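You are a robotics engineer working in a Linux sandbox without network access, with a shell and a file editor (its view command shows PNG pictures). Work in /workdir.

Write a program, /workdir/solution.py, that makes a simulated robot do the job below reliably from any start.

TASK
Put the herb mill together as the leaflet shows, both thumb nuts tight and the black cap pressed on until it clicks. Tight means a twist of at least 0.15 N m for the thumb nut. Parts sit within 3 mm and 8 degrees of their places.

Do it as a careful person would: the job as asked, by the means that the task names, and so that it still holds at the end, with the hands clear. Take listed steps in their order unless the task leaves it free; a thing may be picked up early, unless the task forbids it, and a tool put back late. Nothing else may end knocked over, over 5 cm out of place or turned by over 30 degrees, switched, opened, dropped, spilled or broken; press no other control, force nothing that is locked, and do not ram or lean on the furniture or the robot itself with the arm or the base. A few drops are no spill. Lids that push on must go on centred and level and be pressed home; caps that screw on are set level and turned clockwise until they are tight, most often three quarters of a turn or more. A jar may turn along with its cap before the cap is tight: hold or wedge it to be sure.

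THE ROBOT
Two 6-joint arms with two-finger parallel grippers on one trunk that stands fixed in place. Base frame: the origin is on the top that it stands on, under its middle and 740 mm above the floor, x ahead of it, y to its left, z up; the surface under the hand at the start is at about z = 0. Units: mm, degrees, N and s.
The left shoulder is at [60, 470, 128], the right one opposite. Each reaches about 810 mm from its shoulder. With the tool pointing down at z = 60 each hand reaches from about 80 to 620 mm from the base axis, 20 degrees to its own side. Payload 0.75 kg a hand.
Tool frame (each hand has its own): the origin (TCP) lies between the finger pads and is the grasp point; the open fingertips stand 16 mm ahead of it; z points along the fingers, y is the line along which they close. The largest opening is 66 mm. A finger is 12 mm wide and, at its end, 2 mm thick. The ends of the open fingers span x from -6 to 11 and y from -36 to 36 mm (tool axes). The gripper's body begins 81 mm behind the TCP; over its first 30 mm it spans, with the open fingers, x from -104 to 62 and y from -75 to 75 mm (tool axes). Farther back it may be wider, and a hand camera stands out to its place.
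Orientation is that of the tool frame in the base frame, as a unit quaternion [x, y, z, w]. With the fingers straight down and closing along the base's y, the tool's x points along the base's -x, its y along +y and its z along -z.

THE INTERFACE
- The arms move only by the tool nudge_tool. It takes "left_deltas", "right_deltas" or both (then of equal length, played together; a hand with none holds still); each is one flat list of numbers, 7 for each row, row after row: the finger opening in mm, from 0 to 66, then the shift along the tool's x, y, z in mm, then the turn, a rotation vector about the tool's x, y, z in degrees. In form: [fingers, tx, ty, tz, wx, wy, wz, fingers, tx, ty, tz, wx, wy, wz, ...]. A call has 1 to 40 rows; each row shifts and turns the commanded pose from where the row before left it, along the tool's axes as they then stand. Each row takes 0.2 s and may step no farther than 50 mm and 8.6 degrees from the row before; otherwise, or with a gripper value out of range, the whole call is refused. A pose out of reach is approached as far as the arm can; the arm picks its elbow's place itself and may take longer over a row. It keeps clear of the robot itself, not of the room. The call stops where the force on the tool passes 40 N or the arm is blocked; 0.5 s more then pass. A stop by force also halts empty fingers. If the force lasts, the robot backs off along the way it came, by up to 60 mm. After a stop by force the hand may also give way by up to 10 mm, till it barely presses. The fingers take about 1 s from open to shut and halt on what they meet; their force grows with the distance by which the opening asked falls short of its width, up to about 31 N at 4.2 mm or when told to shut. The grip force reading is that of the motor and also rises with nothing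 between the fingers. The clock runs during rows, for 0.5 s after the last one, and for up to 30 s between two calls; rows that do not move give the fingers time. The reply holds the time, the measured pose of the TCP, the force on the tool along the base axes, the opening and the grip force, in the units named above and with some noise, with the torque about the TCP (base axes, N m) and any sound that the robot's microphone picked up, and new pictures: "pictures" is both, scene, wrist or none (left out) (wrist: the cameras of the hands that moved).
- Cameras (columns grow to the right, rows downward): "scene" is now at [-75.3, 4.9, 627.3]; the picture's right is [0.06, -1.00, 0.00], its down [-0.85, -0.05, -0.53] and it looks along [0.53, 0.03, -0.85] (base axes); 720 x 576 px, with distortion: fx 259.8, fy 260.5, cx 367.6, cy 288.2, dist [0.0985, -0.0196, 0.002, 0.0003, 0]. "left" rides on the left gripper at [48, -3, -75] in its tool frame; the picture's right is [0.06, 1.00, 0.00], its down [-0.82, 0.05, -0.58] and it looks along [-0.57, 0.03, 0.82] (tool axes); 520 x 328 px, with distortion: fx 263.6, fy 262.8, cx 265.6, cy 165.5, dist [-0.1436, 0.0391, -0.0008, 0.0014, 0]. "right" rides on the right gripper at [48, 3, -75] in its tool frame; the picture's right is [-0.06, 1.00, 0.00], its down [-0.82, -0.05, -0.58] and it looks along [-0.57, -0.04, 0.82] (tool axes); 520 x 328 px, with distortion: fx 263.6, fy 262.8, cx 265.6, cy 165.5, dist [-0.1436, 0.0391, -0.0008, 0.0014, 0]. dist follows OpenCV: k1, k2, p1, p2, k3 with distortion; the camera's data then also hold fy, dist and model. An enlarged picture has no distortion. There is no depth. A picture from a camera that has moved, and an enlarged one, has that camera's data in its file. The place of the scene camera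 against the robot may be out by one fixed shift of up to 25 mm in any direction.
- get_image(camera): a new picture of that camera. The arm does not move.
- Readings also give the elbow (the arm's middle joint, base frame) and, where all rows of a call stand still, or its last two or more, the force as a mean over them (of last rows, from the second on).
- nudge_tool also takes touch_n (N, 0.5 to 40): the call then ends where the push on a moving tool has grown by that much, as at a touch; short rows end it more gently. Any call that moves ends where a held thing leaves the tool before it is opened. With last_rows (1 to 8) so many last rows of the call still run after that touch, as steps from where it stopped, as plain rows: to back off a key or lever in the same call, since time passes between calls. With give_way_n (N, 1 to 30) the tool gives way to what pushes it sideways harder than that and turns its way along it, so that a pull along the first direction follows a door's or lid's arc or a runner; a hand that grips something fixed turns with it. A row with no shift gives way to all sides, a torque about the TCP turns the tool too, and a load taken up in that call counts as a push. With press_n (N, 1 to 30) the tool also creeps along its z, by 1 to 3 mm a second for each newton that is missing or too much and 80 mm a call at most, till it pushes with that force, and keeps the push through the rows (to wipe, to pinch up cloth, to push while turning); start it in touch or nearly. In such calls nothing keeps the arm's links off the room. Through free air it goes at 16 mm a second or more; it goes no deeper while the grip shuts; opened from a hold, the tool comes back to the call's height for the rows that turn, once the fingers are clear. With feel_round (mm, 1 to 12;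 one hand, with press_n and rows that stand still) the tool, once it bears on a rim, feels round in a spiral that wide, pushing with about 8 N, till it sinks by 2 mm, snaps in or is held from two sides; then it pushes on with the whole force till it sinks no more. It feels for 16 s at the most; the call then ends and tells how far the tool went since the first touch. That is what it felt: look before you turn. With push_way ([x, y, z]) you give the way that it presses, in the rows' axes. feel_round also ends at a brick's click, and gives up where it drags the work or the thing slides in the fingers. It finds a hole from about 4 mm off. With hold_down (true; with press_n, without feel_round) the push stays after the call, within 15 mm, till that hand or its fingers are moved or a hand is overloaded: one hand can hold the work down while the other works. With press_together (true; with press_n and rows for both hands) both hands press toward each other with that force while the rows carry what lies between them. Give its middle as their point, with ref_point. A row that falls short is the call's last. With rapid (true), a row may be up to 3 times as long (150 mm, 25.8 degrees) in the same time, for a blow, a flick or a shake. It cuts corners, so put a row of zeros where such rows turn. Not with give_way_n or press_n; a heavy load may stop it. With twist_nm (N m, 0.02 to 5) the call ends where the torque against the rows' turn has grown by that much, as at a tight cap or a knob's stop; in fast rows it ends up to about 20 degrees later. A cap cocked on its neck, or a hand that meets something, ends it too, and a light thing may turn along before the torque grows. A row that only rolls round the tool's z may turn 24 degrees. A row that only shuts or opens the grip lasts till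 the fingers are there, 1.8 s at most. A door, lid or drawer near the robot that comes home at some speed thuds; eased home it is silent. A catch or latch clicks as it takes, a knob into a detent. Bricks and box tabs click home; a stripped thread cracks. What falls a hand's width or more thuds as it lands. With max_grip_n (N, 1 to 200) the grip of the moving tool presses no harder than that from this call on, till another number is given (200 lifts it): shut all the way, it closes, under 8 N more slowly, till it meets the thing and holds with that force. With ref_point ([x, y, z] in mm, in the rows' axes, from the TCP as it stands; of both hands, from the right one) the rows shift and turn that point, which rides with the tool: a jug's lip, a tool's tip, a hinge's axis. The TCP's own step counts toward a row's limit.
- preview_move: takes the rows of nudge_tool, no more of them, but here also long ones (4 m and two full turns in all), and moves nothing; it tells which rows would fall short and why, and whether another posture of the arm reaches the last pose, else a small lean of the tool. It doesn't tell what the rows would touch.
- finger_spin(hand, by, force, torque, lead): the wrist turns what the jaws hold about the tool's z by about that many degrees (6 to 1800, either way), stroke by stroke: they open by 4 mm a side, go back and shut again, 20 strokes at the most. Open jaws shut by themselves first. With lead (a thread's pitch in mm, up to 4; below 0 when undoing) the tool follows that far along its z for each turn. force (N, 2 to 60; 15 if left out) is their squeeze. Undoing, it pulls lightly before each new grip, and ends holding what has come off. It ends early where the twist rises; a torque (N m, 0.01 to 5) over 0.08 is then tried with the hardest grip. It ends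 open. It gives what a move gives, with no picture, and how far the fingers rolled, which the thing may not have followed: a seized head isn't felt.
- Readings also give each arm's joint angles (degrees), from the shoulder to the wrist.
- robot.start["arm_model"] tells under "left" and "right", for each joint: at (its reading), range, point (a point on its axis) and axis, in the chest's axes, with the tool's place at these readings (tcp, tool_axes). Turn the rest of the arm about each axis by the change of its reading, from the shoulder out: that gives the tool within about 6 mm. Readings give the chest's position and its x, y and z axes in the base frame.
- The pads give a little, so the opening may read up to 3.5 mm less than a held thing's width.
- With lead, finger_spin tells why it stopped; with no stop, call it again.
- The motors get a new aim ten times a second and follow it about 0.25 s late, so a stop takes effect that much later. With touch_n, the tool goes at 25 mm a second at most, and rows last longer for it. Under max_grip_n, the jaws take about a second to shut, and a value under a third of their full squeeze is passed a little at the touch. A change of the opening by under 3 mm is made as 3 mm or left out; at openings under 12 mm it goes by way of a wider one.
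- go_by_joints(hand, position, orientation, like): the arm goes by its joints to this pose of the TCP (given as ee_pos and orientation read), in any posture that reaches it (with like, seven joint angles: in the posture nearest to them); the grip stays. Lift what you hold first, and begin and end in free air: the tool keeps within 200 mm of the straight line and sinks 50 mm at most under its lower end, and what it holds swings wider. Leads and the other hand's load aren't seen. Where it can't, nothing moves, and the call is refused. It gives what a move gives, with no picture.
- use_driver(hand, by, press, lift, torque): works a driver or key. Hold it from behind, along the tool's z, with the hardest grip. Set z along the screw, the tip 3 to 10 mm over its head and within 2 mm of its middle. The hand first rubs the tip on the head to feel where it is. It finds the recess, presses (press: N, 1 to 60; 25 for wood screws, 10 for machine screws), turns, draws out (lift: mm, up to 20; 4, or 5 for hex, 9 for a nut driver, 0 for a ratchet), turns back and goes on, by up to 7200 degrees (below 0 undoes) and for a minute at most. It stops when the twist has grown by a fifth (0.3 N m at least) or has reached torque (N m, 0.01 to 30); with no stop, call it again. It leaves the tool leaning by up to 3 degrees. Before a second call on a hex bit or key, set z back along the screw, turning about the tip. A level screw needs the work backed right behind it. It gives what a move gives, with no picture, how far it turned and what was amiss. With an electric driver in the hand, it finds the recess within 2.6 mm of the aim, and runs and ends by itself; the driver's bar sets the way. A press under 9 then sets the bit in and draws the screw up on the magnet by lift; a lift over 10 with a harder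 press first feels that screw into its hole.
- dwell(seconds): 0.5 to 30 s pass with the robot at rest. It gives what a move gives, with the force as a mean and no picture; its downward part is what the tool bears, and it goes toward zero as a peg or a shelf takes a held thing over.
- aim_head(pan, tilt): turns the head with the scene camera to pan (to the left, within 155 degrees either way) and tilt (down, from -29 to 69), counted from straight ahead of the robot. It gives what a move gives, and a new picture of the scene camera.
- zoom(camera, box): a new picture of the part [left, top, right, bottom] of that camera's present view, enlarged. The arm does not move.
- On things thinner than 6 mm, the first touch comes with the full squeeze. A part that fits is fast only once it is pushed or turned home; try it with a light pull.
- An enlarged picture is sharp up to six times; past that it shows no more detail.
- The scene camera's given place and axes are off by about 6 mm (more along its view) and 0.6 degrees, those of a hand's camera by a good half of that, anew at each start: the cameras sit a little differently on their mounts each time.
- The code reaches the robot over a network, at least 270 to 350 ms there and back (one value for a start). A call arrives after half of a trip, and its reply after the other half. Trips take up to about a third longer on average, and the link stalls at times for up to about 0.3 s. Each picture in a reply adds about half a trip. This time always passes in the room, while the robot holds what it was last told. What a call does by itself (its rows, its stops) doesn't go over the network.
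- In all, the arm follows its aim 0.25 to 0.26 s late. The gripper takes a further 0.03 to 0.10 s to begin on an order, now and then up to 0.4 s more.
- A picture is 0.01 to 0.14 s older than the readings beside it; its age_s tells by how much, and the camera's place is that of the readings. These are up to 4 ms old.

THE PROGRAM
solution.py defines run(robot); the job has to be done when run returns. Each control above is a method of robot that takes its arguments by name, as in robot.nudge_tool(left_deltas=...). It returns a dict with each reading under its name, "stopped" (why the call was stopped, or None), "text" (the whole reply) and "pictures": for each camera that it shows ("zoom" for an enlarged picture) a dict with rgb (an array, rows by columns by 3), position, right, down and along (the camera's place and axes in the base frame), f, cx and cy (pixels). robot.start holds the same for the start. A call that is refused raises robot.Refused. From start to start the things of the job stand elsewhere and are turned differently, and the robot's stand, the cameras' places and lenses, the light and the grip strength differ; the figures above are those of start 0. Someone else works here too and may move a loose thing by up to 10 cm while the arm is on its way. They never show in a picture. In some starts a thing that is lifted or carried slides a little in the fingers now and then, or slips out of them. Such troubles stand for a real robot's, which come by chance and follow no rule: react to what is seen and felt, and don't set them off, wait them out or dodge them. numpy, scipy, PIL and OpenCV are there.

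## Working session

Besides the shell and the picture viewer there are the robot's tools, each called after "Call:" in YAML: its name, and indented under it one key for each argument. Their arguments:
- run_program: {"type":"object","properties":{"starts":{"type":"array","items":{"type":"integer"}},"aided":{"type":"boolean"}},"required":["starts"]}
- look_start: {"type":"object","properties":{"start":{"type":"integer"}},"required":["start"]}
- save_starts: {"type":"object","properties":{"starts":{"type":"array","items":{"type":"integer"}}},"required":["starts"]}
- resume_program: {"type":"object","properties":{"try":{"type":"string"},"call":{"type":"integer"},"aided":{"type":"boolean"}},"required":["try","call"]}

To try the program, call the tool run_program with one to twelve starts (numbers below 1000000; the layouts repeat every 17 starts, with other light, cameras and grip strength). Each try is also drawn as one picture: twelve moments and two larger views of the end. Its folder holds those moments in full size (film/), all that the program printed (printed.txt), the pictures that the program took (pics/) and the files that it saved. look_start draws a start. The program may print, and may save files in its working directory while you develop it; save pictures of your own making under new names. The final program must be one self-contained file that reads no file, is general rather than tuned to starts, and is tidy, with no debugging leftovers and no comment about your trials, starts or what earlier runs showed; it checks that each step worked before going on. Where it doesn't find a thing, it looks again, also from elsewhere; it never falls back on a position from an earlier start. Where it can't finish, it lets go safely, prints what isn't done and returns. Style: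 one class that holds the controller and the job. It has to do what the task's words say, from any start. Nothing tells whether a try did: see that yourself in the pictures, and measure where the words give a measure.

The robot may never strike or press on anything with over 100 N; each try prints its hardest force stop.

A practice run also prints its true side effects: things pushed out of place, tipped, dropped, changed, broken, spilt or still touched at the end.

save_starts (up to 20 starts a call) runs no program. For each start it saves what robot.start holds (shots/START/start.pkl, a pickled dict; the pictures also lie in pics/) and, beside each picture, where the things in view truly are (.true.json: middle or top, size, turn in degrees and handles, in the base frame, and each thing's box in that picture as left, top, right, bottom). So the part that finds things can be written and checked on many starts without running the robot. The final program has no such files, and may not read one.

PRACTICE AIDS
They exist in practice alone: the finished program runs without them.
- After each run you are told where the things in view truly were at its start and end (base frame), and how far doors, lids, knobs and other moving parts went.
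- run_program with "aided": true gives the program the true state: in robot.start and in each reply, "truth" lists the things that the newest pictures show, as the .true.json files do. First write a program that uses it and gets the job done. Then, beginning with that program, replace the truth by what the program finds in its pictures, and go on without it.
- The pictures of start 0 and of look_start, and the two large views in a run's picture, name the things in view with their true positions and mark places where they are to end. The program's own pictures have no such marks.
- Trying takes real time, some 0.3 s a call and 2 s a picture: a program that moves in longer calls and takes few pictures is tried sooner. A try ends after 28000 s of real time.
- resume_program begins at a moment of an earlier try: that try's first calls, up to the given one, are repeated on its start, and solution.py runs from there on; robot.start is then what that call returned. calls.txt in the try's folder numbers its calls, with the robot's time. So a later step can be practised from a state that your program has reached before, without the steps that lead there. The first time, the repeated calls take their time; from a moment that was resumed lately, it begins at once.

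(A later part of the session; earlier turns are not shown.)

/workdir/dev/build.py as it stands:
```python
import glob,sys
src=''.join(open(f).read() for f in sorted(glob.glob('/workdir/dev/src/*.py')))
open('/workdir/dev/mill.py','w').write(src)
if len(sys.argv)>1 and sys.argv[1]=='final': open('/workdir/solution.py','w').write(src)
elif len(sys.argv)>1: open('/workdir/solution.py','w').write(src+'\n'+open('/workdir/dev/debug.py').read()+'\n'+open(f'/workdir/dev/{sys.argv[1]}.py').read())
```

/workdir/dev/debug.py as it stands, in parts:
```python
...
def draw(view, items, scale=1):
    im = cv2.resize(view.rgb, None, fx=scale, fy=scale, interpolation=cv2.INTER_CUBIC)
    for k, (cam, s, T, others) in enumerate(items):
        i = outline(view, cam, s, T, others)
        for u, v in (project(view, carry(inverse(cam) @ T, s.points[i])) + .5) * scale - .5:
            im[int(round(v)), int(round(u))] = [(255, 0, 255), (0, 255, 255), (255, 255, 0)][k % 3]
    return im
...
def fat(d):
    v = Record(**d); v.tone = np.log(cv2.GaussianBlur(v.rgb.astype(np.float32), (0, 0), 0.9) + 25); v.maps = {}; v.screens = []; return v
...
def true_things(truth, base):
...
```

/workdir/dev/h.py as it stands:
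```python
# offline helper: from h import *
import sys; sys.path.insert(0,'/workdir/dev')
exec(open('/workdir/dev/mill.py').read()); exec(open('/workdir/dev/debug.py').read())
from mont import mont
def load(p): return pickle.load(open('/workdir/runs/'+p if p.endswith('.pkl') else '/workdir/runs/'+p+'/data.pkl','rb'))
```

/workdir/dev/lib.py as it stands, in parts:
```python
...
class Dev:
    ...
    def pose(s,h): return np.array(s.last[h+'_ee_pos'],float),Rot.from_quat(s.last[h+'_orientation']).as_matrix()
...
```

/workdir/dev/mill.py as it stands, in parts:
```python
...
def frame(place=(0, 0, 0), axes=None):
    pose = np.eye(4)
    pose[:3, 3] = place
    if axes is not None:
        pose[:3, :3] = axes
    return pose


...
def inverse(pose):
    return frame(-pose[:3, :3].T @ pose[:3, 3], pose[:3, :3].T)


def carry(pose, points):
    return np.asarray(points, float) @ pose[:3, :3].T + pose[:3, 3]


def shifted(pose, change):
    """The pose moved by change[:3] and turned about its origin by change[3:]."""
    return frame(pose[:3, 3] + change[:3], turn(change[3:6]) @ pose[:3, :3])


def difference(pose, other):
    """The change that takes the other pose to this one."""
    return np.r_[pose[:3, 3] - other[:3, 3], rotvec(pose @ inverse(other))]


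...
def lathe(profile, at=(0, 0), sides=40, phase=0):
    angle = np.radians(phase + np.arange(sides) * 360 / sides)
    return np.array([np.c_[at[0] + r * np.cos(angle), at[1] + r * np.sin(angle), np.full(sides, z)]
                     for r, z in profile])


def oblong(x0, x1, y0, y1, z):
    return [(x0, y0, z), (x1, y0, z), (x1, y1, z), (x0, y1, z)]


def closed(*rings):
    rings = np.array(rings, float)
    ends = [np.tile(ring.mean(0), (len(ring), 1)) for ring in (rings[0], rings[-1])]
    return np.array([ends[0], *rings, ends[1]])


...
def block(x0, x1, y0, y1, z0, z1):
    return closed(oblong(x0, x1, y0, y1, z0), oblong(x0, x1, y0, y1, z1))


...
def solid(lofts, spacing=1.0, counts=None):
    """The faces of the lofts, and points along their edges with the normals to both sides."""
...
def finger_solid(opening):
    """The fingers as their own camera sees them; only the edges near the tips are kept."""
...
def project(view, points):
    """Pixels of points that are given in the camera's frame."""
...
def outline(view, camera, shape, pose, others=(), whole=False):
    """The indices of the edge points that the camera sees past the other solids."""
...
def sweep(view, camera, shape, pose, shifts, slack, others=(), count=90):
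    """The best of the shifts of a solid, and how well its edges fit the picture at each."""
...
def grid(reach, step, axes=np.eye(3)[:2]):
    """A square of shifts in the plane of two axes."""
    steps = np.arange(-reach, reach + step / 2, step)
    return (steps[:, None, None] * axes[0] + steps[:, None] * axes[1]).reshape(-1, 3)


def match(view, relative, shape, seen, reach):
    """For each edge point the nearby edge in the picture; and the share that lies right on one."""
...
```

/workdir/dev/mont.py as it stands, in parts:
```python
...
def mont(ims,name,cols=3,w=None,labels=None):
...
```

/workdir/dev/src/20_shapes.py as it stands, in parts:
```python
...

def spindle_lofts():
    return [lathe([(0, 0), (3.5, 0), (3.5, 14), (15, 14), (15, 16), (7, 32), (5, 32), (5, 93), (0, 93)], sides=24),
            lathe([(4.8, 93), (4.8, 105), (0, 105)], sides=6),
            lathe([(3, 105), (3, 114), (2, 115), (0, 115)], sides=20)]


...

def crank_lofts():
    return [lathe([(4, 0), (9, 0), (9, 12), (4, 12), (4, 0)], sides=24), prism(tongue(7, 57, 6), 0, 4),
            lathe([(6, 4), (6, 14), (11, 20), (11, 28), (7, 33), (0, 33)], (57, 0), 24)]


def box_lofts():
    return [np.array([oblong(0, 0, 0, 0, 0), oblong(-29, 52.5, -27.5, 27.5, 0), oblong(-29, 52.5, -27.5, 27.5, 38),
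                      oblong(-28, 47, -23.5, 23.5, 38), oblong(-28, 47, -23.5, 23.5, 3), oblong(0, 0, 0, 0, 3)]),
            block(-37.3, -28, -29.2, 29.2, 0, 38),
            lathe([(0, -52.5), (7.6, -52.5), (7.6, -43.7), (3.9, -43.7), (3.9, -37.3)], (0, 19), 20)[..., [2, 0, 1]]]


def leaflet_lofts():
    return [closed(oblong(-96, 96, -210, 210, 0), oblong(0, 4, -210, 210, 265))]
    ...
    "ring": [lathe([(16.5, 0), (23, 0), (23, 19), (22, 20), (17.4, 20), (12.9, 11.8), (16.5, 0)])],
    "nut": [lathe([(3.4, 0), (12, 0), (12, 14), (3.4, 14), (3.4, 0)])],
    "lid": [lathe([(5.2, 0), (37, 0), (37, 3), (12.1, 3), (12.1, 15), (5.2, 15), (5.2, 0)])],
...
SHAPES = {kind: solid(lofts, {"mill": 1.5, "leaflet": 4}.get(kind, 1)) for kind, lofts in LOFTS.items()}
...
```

View /workdir/m.png

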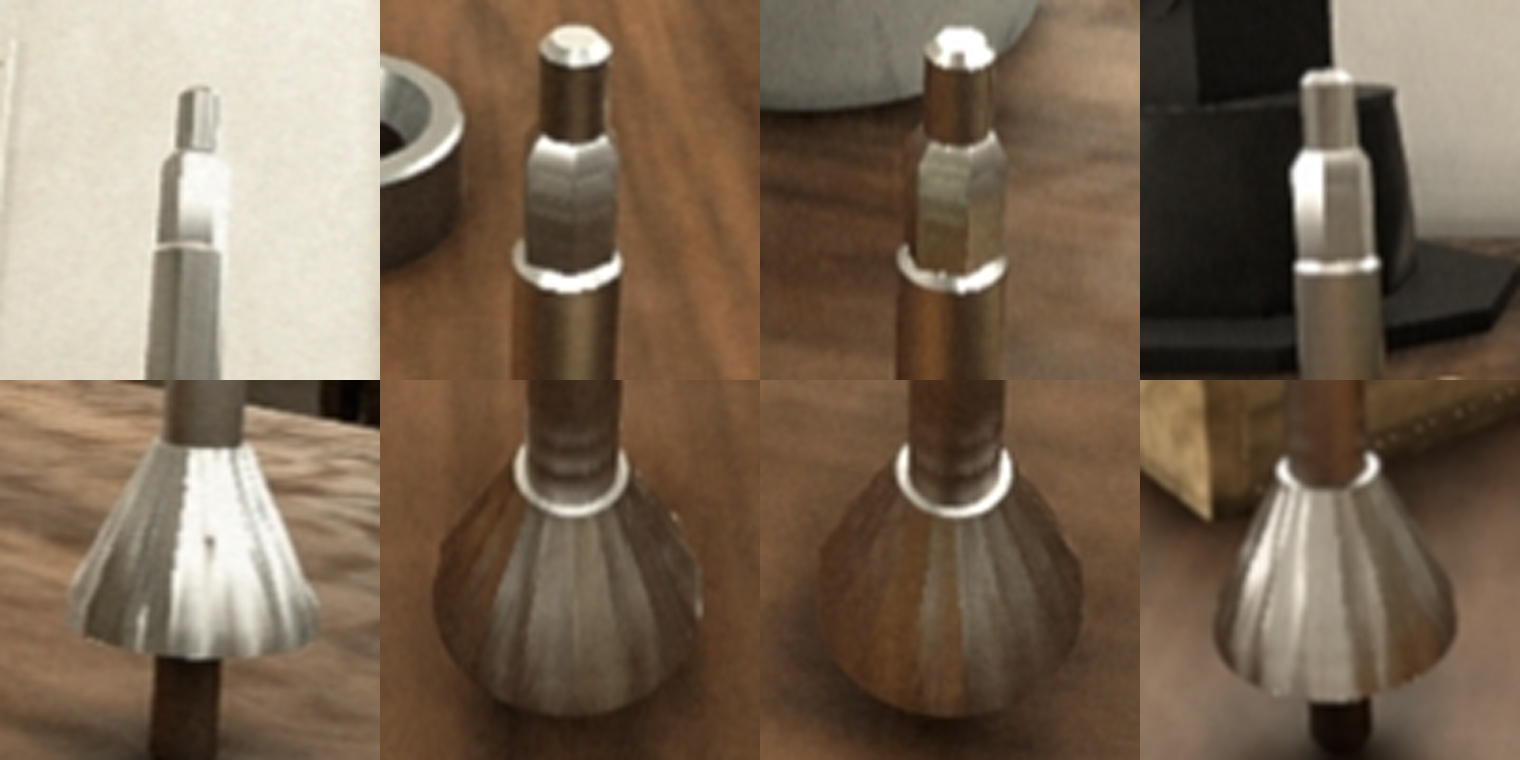

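```bash
cd /workdir/dev; cat > ba2.py <<'E'
from h import *
def bundle(views,poses,build,dims,sig,spacing=0.7,csig=(3,3,3,.5,.5,.5),reaches=(6,5,4,3,2,2,1.5,1.5,1.5),pre=8):
    """views with .pose; poses: object pose per view (adjusted per view about object's middle)."""
    names=list(dims); d0=np.array([dims[k] for k in names],float); d=d0.copy(); sg=np.array([sig.get(k,2.0) for k in names]); n=len(d)
    mk=lambda d,c=None: solid(build(Record(**dict(zip(names,d)))),spacing,c)
    S=mk(d); X=np.zeros((len(views),6)); P0=list(poses); csig=np.array(csig,float)
    for i,v in enumerate(views):
        if pre:
            sh=grid(pre,0.7,v.pose[:3,:2].T); sc=sweep(v,v.pose,S,P0[i],sh,2,v.screens,150); P0[i]=frame(sh[sc.argmax()])@P0[i]
    for reach in reaches:
        S=mk(d); Sd=[mk(d+0.01*e,S.counts) for e in np.eye(n)]
        H=np.diag(sg**-2); g=(d-d0)/sg**2; parts=[]; Q=[]
        for i,v in enumerate(views):
            T=shifted(P0[i],X[i]); seen=outline(v,v.pose,S,T,v.screens); rel=inverse(v.pose)@T
            m=match(v,rel,S,seen,reach); Q.append(m.quality)
            f=lambda s,rel:np.sum((project(v,carry(rel,s.points[seen]))-m.pixels)*m.normals,1)
            r=f(S,rel); A=np.stack([(f(s,rel)-r)/.01 for s in Sd],1)
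            B=np.stack([(f(S,inverse(v.pose)@shifted(P0[i],X[i]+.01*e))-r)/.01 for e in np.eye(6)],1)
            w=m.weights/(1+(r/(.4*reach))**2)/4
            C=np.linalg.inv(B.T@(B*w[:,None])+np.diag(csig**-2)); E=A.T@(B*w[:,None]); gb=B.T@(w*r)+X[i]/csig**2
            H+=A.T@(A*w[:,None])-E@C@E.T; g+=A.T@(w*r)-E@C@gb; parts.append((C,E,gb))
        s=-np.linalg.solve(H,g); d+=s
        for i,(C,E,gb) in enumerate(parts): X[i]-=C@(gb+E.T@s)
    print(', '.join('%s=%.2f(%.2f)'%t for t in zip(names,d,np.sqrt(np.diag(np.linalg.inv(H)))))); print('Q',np.array(Q))
    return mk(d),[shifted(p,x) for p,x in zip(P0,X)],dict(zip(names,d))
def getviews(name,runs=('020_start0','020_start12')):
    vs,ps=[],[]
    for r in runs:
        D=load(r)
        for x in D['V']:
            if x['name']==name:
                v=fat(x); v.screens=[(finger_solid(v.width),v.tool)]; vs.append(v); ps.append(D['things'][name].pose)
    return vs,ps
E
cat > t11.py <<'E'
from ba2 import *
vs,ps=getviews('spindle')
def build(d):
    return [lathe([(0,0),(d.rp-d.c0,0),(d.rp,d.c0),(d.rp,d.z1),(d.R,d.z1),(d.r2,d.z2),(d.rs,d.z2),(d.rs,d.z3-d.c3),(d.rs-d.c3,d.z3),(0,d.z3)],sides=32),
            lathe([(d.rh,d.z3),(d.rh,d.z4-d.c4),(d.rt,d.z4),(0,d.z4)],sides=6,phase=d.ph),
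            lathe([(d.rt,d.z4),(d.rt,115-d.c5),(d.rt-d.c5,115),(0,115)],sides=24)]
dims=dict(rp=3.6,c0=1,z1=14,R=15,r2=6,z2=35,rs=4.6,z3=95,c3=.6,rh=4,z4=107,c4=1.5,rt=2.6,c5=.8,ph=0)
for ph in (0,30):
    dims['ph']=ph
    S,P,d=bundle(vs,ps,build,dims,dict(ph=10,c0=.3,c3=.3,c4=.5,c5=.3,R=.3),csig=(3,3,1,.4,.4,.3))
    print(np.array([difference(p,q) for p,q in zip(P,ps)]).mean(0))
mont([draw(vs[i],[(vs[i].pose,S,P[i],vs[i].screens)],2)[:,330:700] for i in (1,2,3,9,10,16,17,18)],'/workdir/m.png',4)
E
python3 t11.py
```

```text
rp=3.75(0.15), c0=0.98(0.25), z1=15.15(0.25), R=14.92(0.04), r2=6.13(0.05), z2=35.46(0.21), rs=4.84(0.03), z3=93.51(0.15), c3=0.59(0.06), rh=4.15(0.05), z4=106.43(0.15), c4=1.25(0.20), rt=3.00(0.03), c5=1.03(0.04), ph=0.90(1.31)
Q [0.69 0.78 0.83 0.79 0.8  0.78 0.79 0.78 0.67 0.77 0.76 0.79 0.64 0.78 0.71 0.79 0.84 0.8  0.78 0.83 0.85]
[-0.36 -0.58 -0.28 -0.02  0.   -0.  ]
rp=3.74(0.15), c0=0.98(0.25), z1=15.16(0.25), R=14.92(0.04), r2=6.13(0.05), z2=35.44(0.21), rs=4.82(0.03), z3=93.38(0.14), c3=0.76(0.07), rh=4.49(0.03), z4=106.41(0.15), c4=1.26(0.20), rt=2.98(0.03), c5=1.01(0.05), ph=29.97(0.60)
Q [0.76 0.83 0.9  0.87 0.88 0.84 0.85 0.87 0.74 0.84 0.9  0.86 0.77 0.86 0.84 0.86 0.9  0.86 0.88 0.87 0.88]
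[-0.34 -0.6  -0.27 -0.03  0.   -0.  ]
```

View /workdir/m.png

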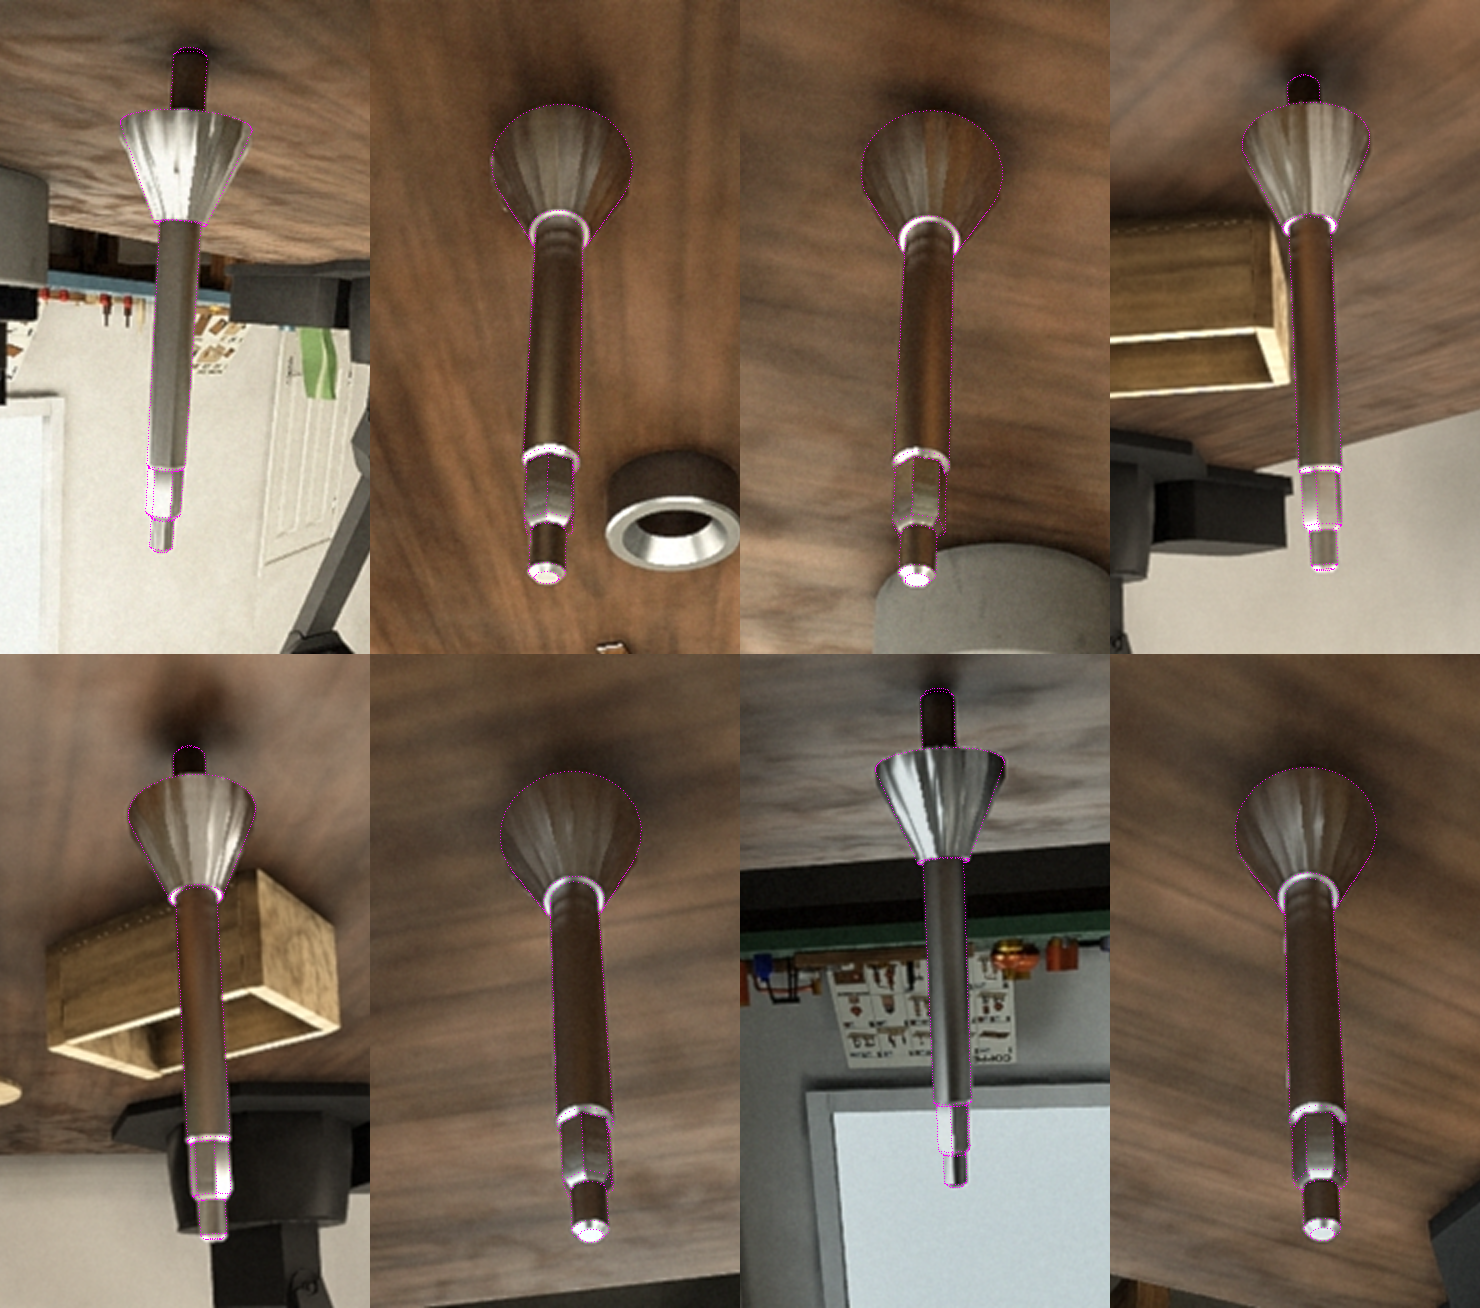

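```bash
cd /workdir/dev; python3 - <<'E'
from h import *
V=load('020_start0')['V']+load('020_start12')['V']
mont([V[i]['rgb'][::-1,::-1] for i in (24,25,26,27,28,29,31,32,33,34,35,36)],'/workdir/m.png',3,500)
E
```

```text
(no output)
```

View /workdir/m.png

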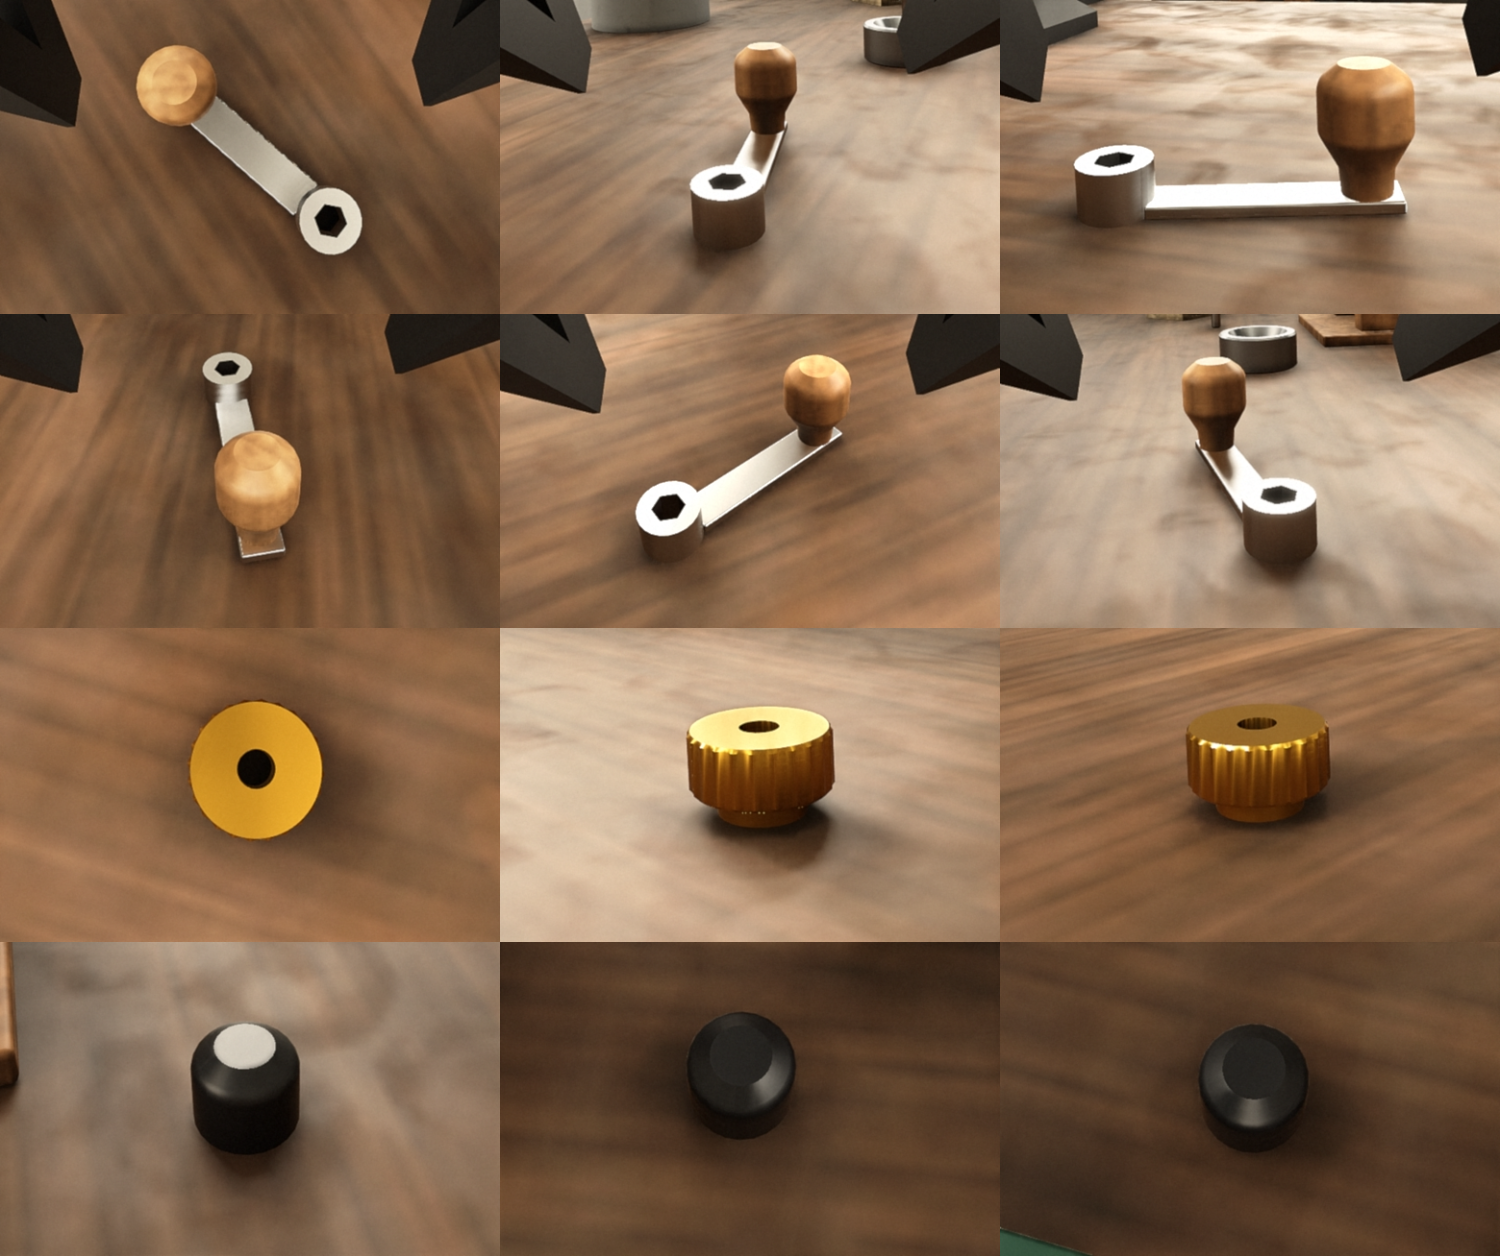

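```bash
cd /workdir/dev; cat > t12.py <<'E'
from ba2 import *
vs,ps=getviews('crank'); ps=[p@frame([-0.0,0,0]) for p in ps]
def build(d):
    return [lathe([(0,0),(d.rh,0),(d.rh,d.h),(0,d.h)],sides=32), lathe([(d.rx+.01,d.h+.01),(d.rx,d.h+.01),(d.rx,d.h-3)],sides=6,phase=d.ph),
            block(7,d.x1,-d.w,d.w,d.b0,d.b1),
            lathe([(d.k0,d.b1),(d.k0,d.z1),(d.k1,d.z2),(d.k1,d.z3),(d.k2,33),(0,33)],(d.kx,0),32)]
dims=dict(rh=9,h=12,rx=4.8,ph=0,x1=65,w=5.5,b0=0.5,b1=3.5,k0=6,z1=10,k1=11,z2=18,z3=28,k2=6,kx=57)
for ph in (0,30):
    dims['ph']=ph
    S,P,d=bundle(vs,ps,build,dims,dict(ph=5),csig=(3,3,1,.4,.4,1),pre=6)
    print(np.array([difference(p,q) for p,q in zip(P,ps)]).mean(0))
    if ph==0: ims=[draw(vs[i],[(vs[i].pose,S,P[i],vs[i].screens)],1)[::-1,::-1] for i in (0,1,2,4)]
vs,ps=getviews('nut')
build=lambda d:[lathe([(d.ri,0),(d.rn,0),(d.rn,d.zn),(d.R,d.zn),(d.R,14-d.c),(d.R-d.c,14),(d.ri,14),(d.ri,0)])]
S,P,d=bundle(vs,ps,build,dict(ri=3.4,rn=7.5,zn=4,R=12,c=.5),dict(c=.3,R=.2),csig=(3,3,1,.4,.4,1),pre=6)
ims+=[draw(vs[i],[(vs[i].pose,S,P[i],vs[i].screens)],1)[::-1,::-1] for i in (1,2)]
vs,ps=getviews('box')
def build(d):
    return [np.array([oblong(0,0,0,0,0),oblong(d.x0-1,d.x1,-d.w,d.w,0),oblong(d.x0-1,d.x1,-d.w,d.w,d.h),oblong(d.x0,d.xi,-d.wi,d.wi,d.h),oblong(d.x0,d.xi,-d.wi,d.wi,d.f),oblong(0,0,0,0,d.f)]),
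            block(d.xf,d.x0,-d.wf,d.wf,0,38),
            lathe([(0,-52.5),(d.rk,-52.5),(d.rk,d.xk),(d.rs,d.xk),(d.rs,d.xf)],(0,d.zk),20)[...,[2,0,1]]]
S,P,d=bundle(vs,ps,build,dict(x0=-28,x1=52.5,w=27.5,h=38,xi=47,wi=23.5,f=3,xf=-37.3,wf=29.2,rk=7.6,xk=-43.7,rs=3.9,zk=19),dict(x1=.3),csig=(3,3,1,.4,.4,1),pre=6)
ims+=[draw(vs[i],[(vs[i].pose,S,P[i],vs[i].screens)],1)[::-1,::-1] for i in (0,1,2,3,8,9)]
mont(ims,'/workdir/m.png',3)
E
python3 t12.py
```

```text
rh=9.09(0.03), h=12.02(0.08), rx=4.49(0.04), ph=1.45(1.78), x1=65.18(0.16), w=5.62(0.03), b0=0.18(0.10), b1=3.18(0.09), k0=5.91(0.06), z1=8.65(0.18), k1=10.83(0.03), z2=17.29(0.10), z3=28.03(0.08), k2=5.99(0.04), kx=57.63(0.11)
Q [0.78 0.8  0.8  0.82 0.68 0.8  0.81 0.85 0.8  0.74 0.69 0.68 0.8  0.83 0.78 0.78 0.8  0.65 0.76 0.8  0.73]
[ 0.43 -0.28 -0.2   0.03 -0.   -0.1 ]
rh=9.09(0.03), h=12.02(0.08), rx=4.53(0.03), ph=30.05(1.05), x1=65.18(0.16), w=5.62(0.03), b0=0.18(0.10), b1=3.18(0.09), k0=5.91(0.06), z1=8.64(0.18), k1=10.83(0.03), z2=17.28(0.10), z3=28.03(0.08), k2=5.99(0.04), kx=57.63(0.11)
Q [0.82 0.83 0.81 0.84 0.71 0.82 0.85 0.88 0.84 0.78 0.72 0.71 0.84 0.89 0.83 0.79 0.83 0.69 0.8  0.86 0.78]
[ 0.43 -0.27 -0.21  0.03 -0.01 -0.1 ]
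ri=3.18(0.05), rn=7.25(0.12), zn=4.30(0.08), R=11.43(0.04), c=0.03(0.03)
Q [0.97 0.83 0.84 0.98 0.88 0.79]
x0=-27.41(0.11), x1=51.84(0.18), w=28.75(0.06), h=37.73(0.06), xi=48.39(0.25), wi=24.62(0.06), f=1.78(0.27), xf=-35.63(0.10), wf=28.85(0.07), rk=7.45(0.06), xk=-42.67(0.14), rs=3.79(0.18), zk=20.05(0.09)
Q [0.75 0.68 0.76 0.75 0.74 0.76 0.73 0.8  0.75 0.71 0.75 0.67 0.72 0.51]
```

View /workdir/m.png

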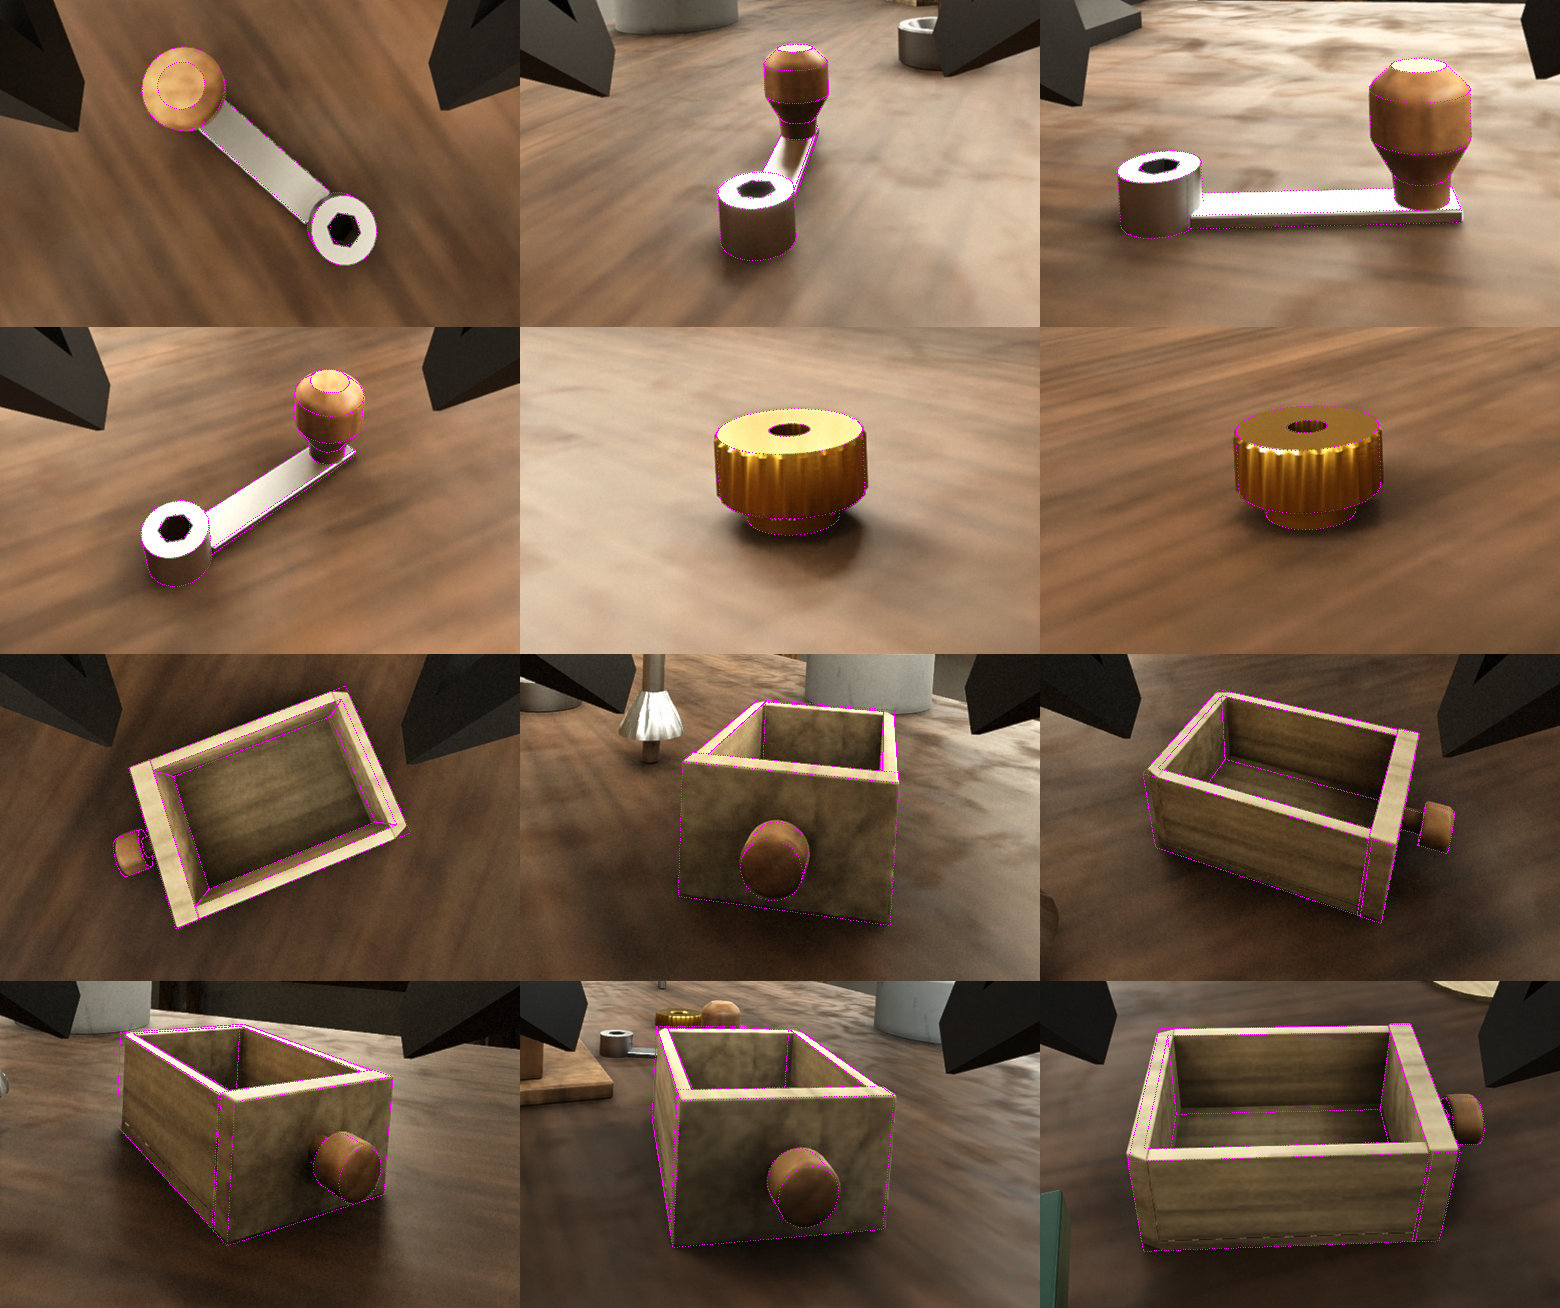

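```bash
cd /workdir/dev; cat > t13.py <<'E'
from ba2 import *
vs,ps=getviews('box')
def ring(x0,x1,w,c,c2,z): return [(x0,-w,z),(x1-c,-w,z),(x1,c2-w,z),(x1,w-c2,z),(x1-c,w,z),(x0,w,z)]
def build(d):
    return [np.array([ring(0,0,0,0,0,0),ring(d.xf,d.x1,d.w,d.c,d.c2,0),ring(d.xf,d.x1,d.w,d.c,d.c2,38),ring(d.x0,d.xi,d.wi,0,0,38),ring(d.x0,d.xi,d.wi,0,0,d.f),ring(0,0,0,0,0,d.f)]),
            lathe([(0,-52.5),(d.rk-d.ck,-52.5),(d.rk,-52.5+d.ck),(d.rk,d.xk),(d.rs,d.xk),(d.rs,d.xf)],(0,d.zk),20)[...,[2,0,1]]]
for xf in (-35.6,-37.3):
  S,P,d=bundle(vs,ps,build,dict(x0=xf+8,x1=52.5,w=29,xi=48.5,wi=25,f=3,xf=xf,rk=7.6,xk=-43.7,rs=3.9,zk=20,c=3.5,c2=3,ck=1),dict(x1=.1),csig=(3,3,1,.4,.4,1),pre=6)
  print(np.array([difference(p,q) for p,q in zip(P,ps)]).mean(0))
mont([draw(vs[i],[(vs[i].pose,S,P[i],vs[i].screens)],1)[::-1,::-1] for i in (0,4,5,6,7,9)],'/workdir/m.png',3)
E
python3 t13.py
```

```text
x0=-27.15(0.10), x1=52.40(0.09), w=28.91(0.05), xi=48.22(0.19), wi=24.77(0.05), f=4.79(0.18), xf=-35.35(0.09), rk=7.69(0.05), xk=-42.61(0.12), rs=3.74(0.18), zk=20.25(0.08), c=4.18(0.29), c2=2.61(0.16), ck=0.48(0.08)
Q [0.75 0.79 0.79 0.71 0.81 0.76 0.75 0.75 0.84 0.8  0.8  0.76 0.66 0.8 ]
[-1.19  0.33 -1.33  0.12 -0.01  0.08]
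x0=-27.09(0.10), x1=52.34(0.09), w=28.77(0.05), xi=52.12(0.13), wi=24.68(0.05), f=4.73(0.16), xf=-35.31(0.09), rk=7.78(0.05), xk=-42.61(0.13), rs=3.90(0.18), zk=20.63(0.09), c=2.40(0.25), c2=2.65(0.17), ck=0.76(0.08)
Q [0.75 0.87 0.85 0.62 0.76 0.75 0.75 0.76 0.86 0.8  0.73 0.82 0.7  0.83]
[-0.72  0.75 -1.02  0.3  -0.16 -0.11]
```

View /workdir/m.png

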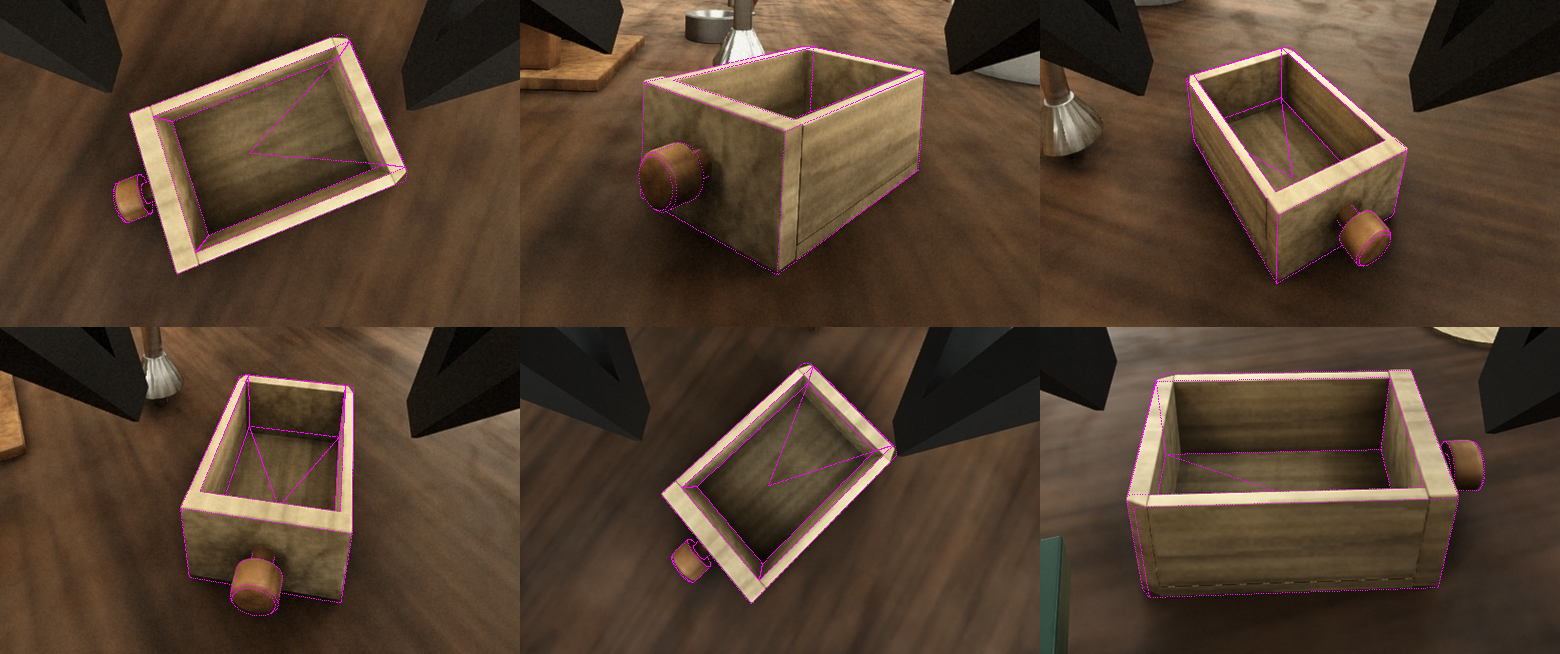

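```bash
cd /workdir/dev; python3 - <<'E'
import re
s=open('src/20_shapes.py').read()
def sub(name,body):
    global s
    i=s.index('def '+name+'('); j=s.index('\n\n\n',i); s=s[:i]+body+s[j:]
sub('spindle_lofts','''def spindle_lofts():
    return [lathe([(0, 0), (2.7, 0), (3.7, 1), (3.7, 15.1), (14.9, 15.1), (6.1, 35.4), (4.8, 35.4), (4.8, 92.6),
                   (4.1, 93.4), (0, 93.4)], sides=32),
            lathe([(4.5, 93.4), (4.5, 105.1), (3, 106.4), (0, 106.4)], sides=6, phase=30),
            lathe([(3, 106.4), (3, 114), (2, 115), (0, 115)], sides=24)]''')
sub('crank_lofts','''def crank_lofts():
    return [lathe([(0, 0), (9.1, 0), (9.1, 12), (0, 12)], sides=32), block(7, 65.2, -5.6, 5.6, 0.1, 3.1),
            lathe([(4.56, 12.01), (4.55, 12.01), (4.55, 9)], sides=6, phase=30),
            lathe([(5.9, 3.1), (5.9, 8.6), (10.85, 17.3), (10.85, 28), (6, 33), (0, 33)], (57.6, 0), 32)]''')
sub('box_lofts','''def box_lofts():
    def ring(front, back, side, cut, z):
        return [(front, -side, z), (back - 1.5 * cut, -side, z), (back, cut - side, z), (back, side - cut, z),
                (back - 1.5 * cut, side, z), (front, side, z)]

    knob = lathe([(0, -52.5), (7.1, -52.5), (7.7, -51.9), (7.7, -42.6), (3.8, -42.6), (3.8, -35.5)], (0, 20), 20)
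    return [closed(*[ring(-35.5, 52.5, 29, 2.6, z) for z in (0, 38)],
                   *[ring(-27.3, 48.4, 24.9, 0.1, z) for z in (38, 4.5)]), knob[..., [2, 0, 1]]]''')
s=s.replace('"nut": [lathe([(3.4, 0), (12, 0), (12, 14), (3.4, 14), (3.4, 0)])],','"nut": [lathe([(3.2, 0), (7.2, 0), (7.2, 4.3), (11.6, 4.3), (11.6, 14), (3.2, 14), (3.2, 0)])],')
open('src/20_shapes.py','w').write(s)
E
python3 build.py; python3 - <<'E'
from h import *
ims=[]
for r in ('018_start0','018_start2','018_start8','019_start12'):
    D=load(r); v=fat(D['leaf']); T=true_things(D['truth0'],D['base']); print({k:(t.pose[:3,3]) for k,t in T.items() if 'leaf' in k},D['head'][:3,3])
    ims.append(draw(v,[(v.pose,SHAPES[t.kind],t.pose,()) for t in T.values()]))
mont(ims,'/workdir/m.png',2)
E
```

```text
{'leaflet': array([277.,  -5.,   0.])} [-358.53  -42.9     8.74]
{'leaflet': array([250., -23.,   0.])} [-350.82  -26.31    0.01]
{'leaflet': array([228.,  -3.,   0.]), 'leaflet2': array([541.,   0.,   0.])} [-180.11  -76.99   -0.21]
{'leaflet': array([230., 114.,   0.])} [-336.74  -38.79    3.94]
```

View /workdir/m.png

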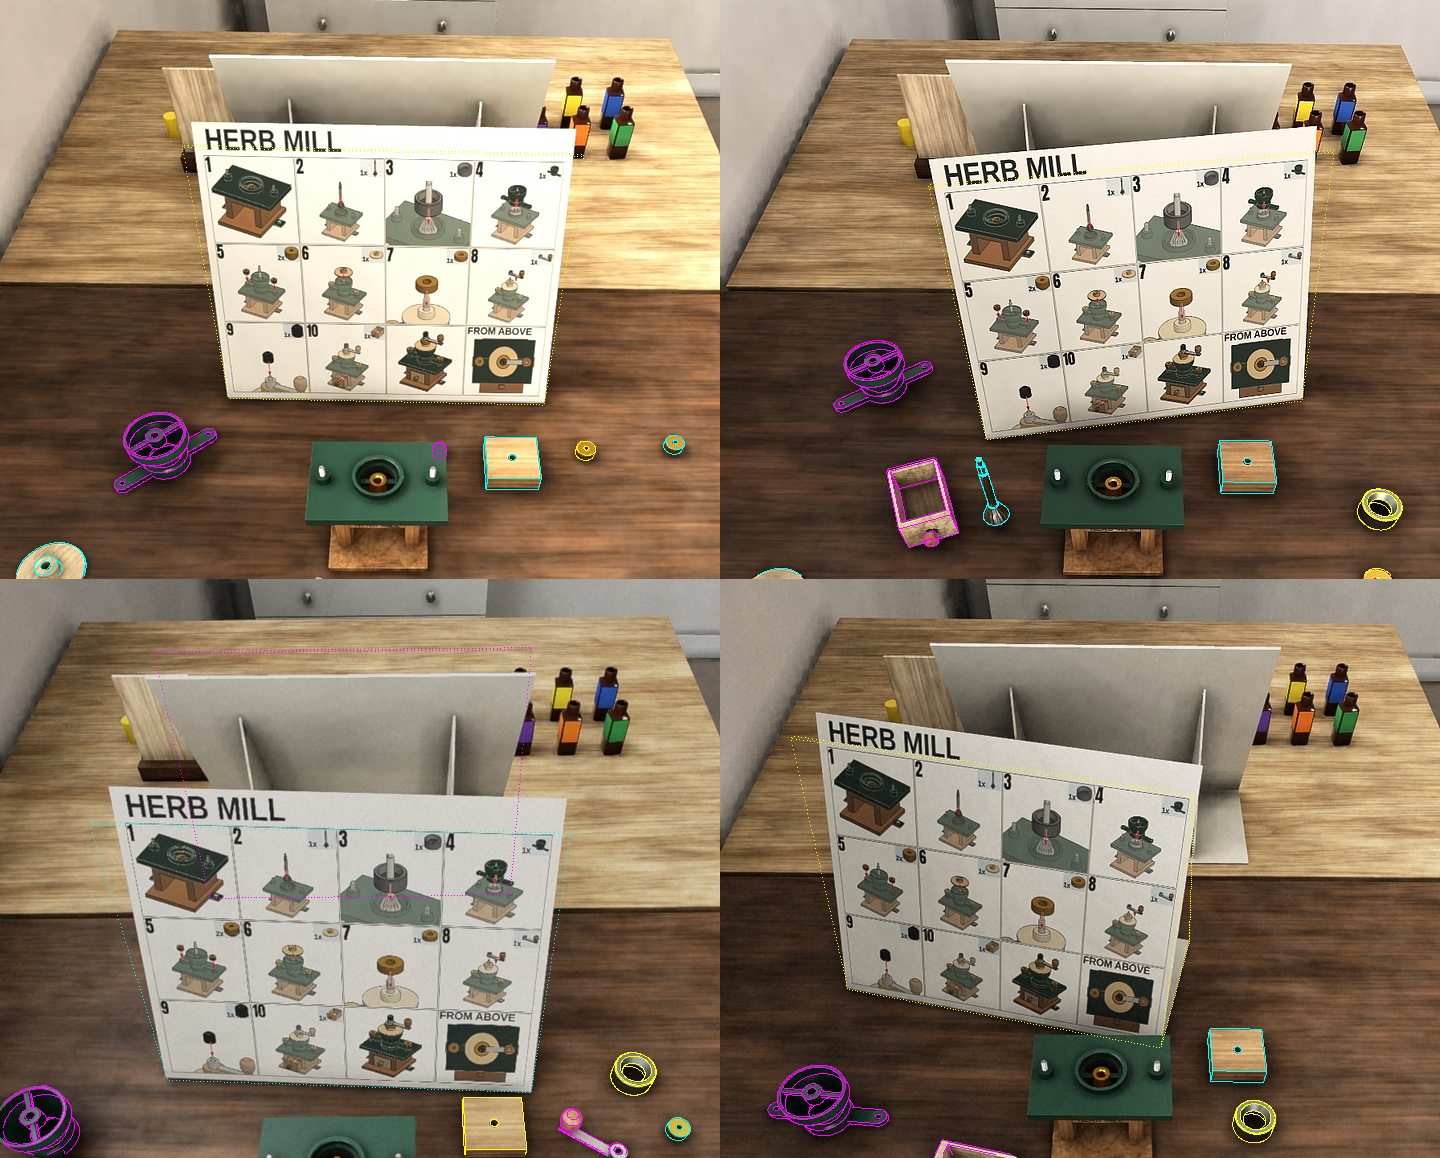

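```bash
cd /workdir/dev; cat > t14.py <<'E'
from ba2 import *
vs,ps=[],[]
for r in ('018_start0','018_start2','018_start8','019_start12','019_start13','019_start15'):
    D=load(r); v=fat(D['leaf']); T=true_things(D['truth0'],D['base']); vs.append(v); ps.append(T['leaflet'].pose)
build=lambda d:[closed(oblong(d.x0,d.x0+3,-d.w,d.w,d.z0),oblong(d.x1,d.x1+3,-d.w,d.w,d.h))]
S,P,d=bundle(vs,ps,build,dict(x0=-96,x1=55,w=210,h=265,z0=1),dict(x1=10,h=.3,z0=.3,w=1),4,csig=(3,3,.3,.1,.1,.5),pre=0,reaches=(10,8,6,5,4,3,2,2))
print(np.array([difference(p,q) for p,q in zip(P,ps)]))
E
python3 t14.py
```

```text
x0=-95.88(1.07), x1=52.68(1.18), w=210.39(0.17), h=264.57(0.27), z0=1.26(0.29)
Q [1.   1.   0.97 0.94 1.   1.  ]
[[ 0.01  0.88 -0.02 -0.02  0.01  0.38]
 [ 0.18 -0.06 -0.13 -0.    0.02  0.34]
 [ 0.26  0.15  0.08  0.03  0.01 -0.33]
 [ 0.58  0.28  0.01  0.03  0.02  0.1 ]
 [-0.71  0.24 -0.1  -0.01  0.02 -0.4 ]
 [-0.1   0.74 -0.01 -0.01  0.02  0.13]]
```

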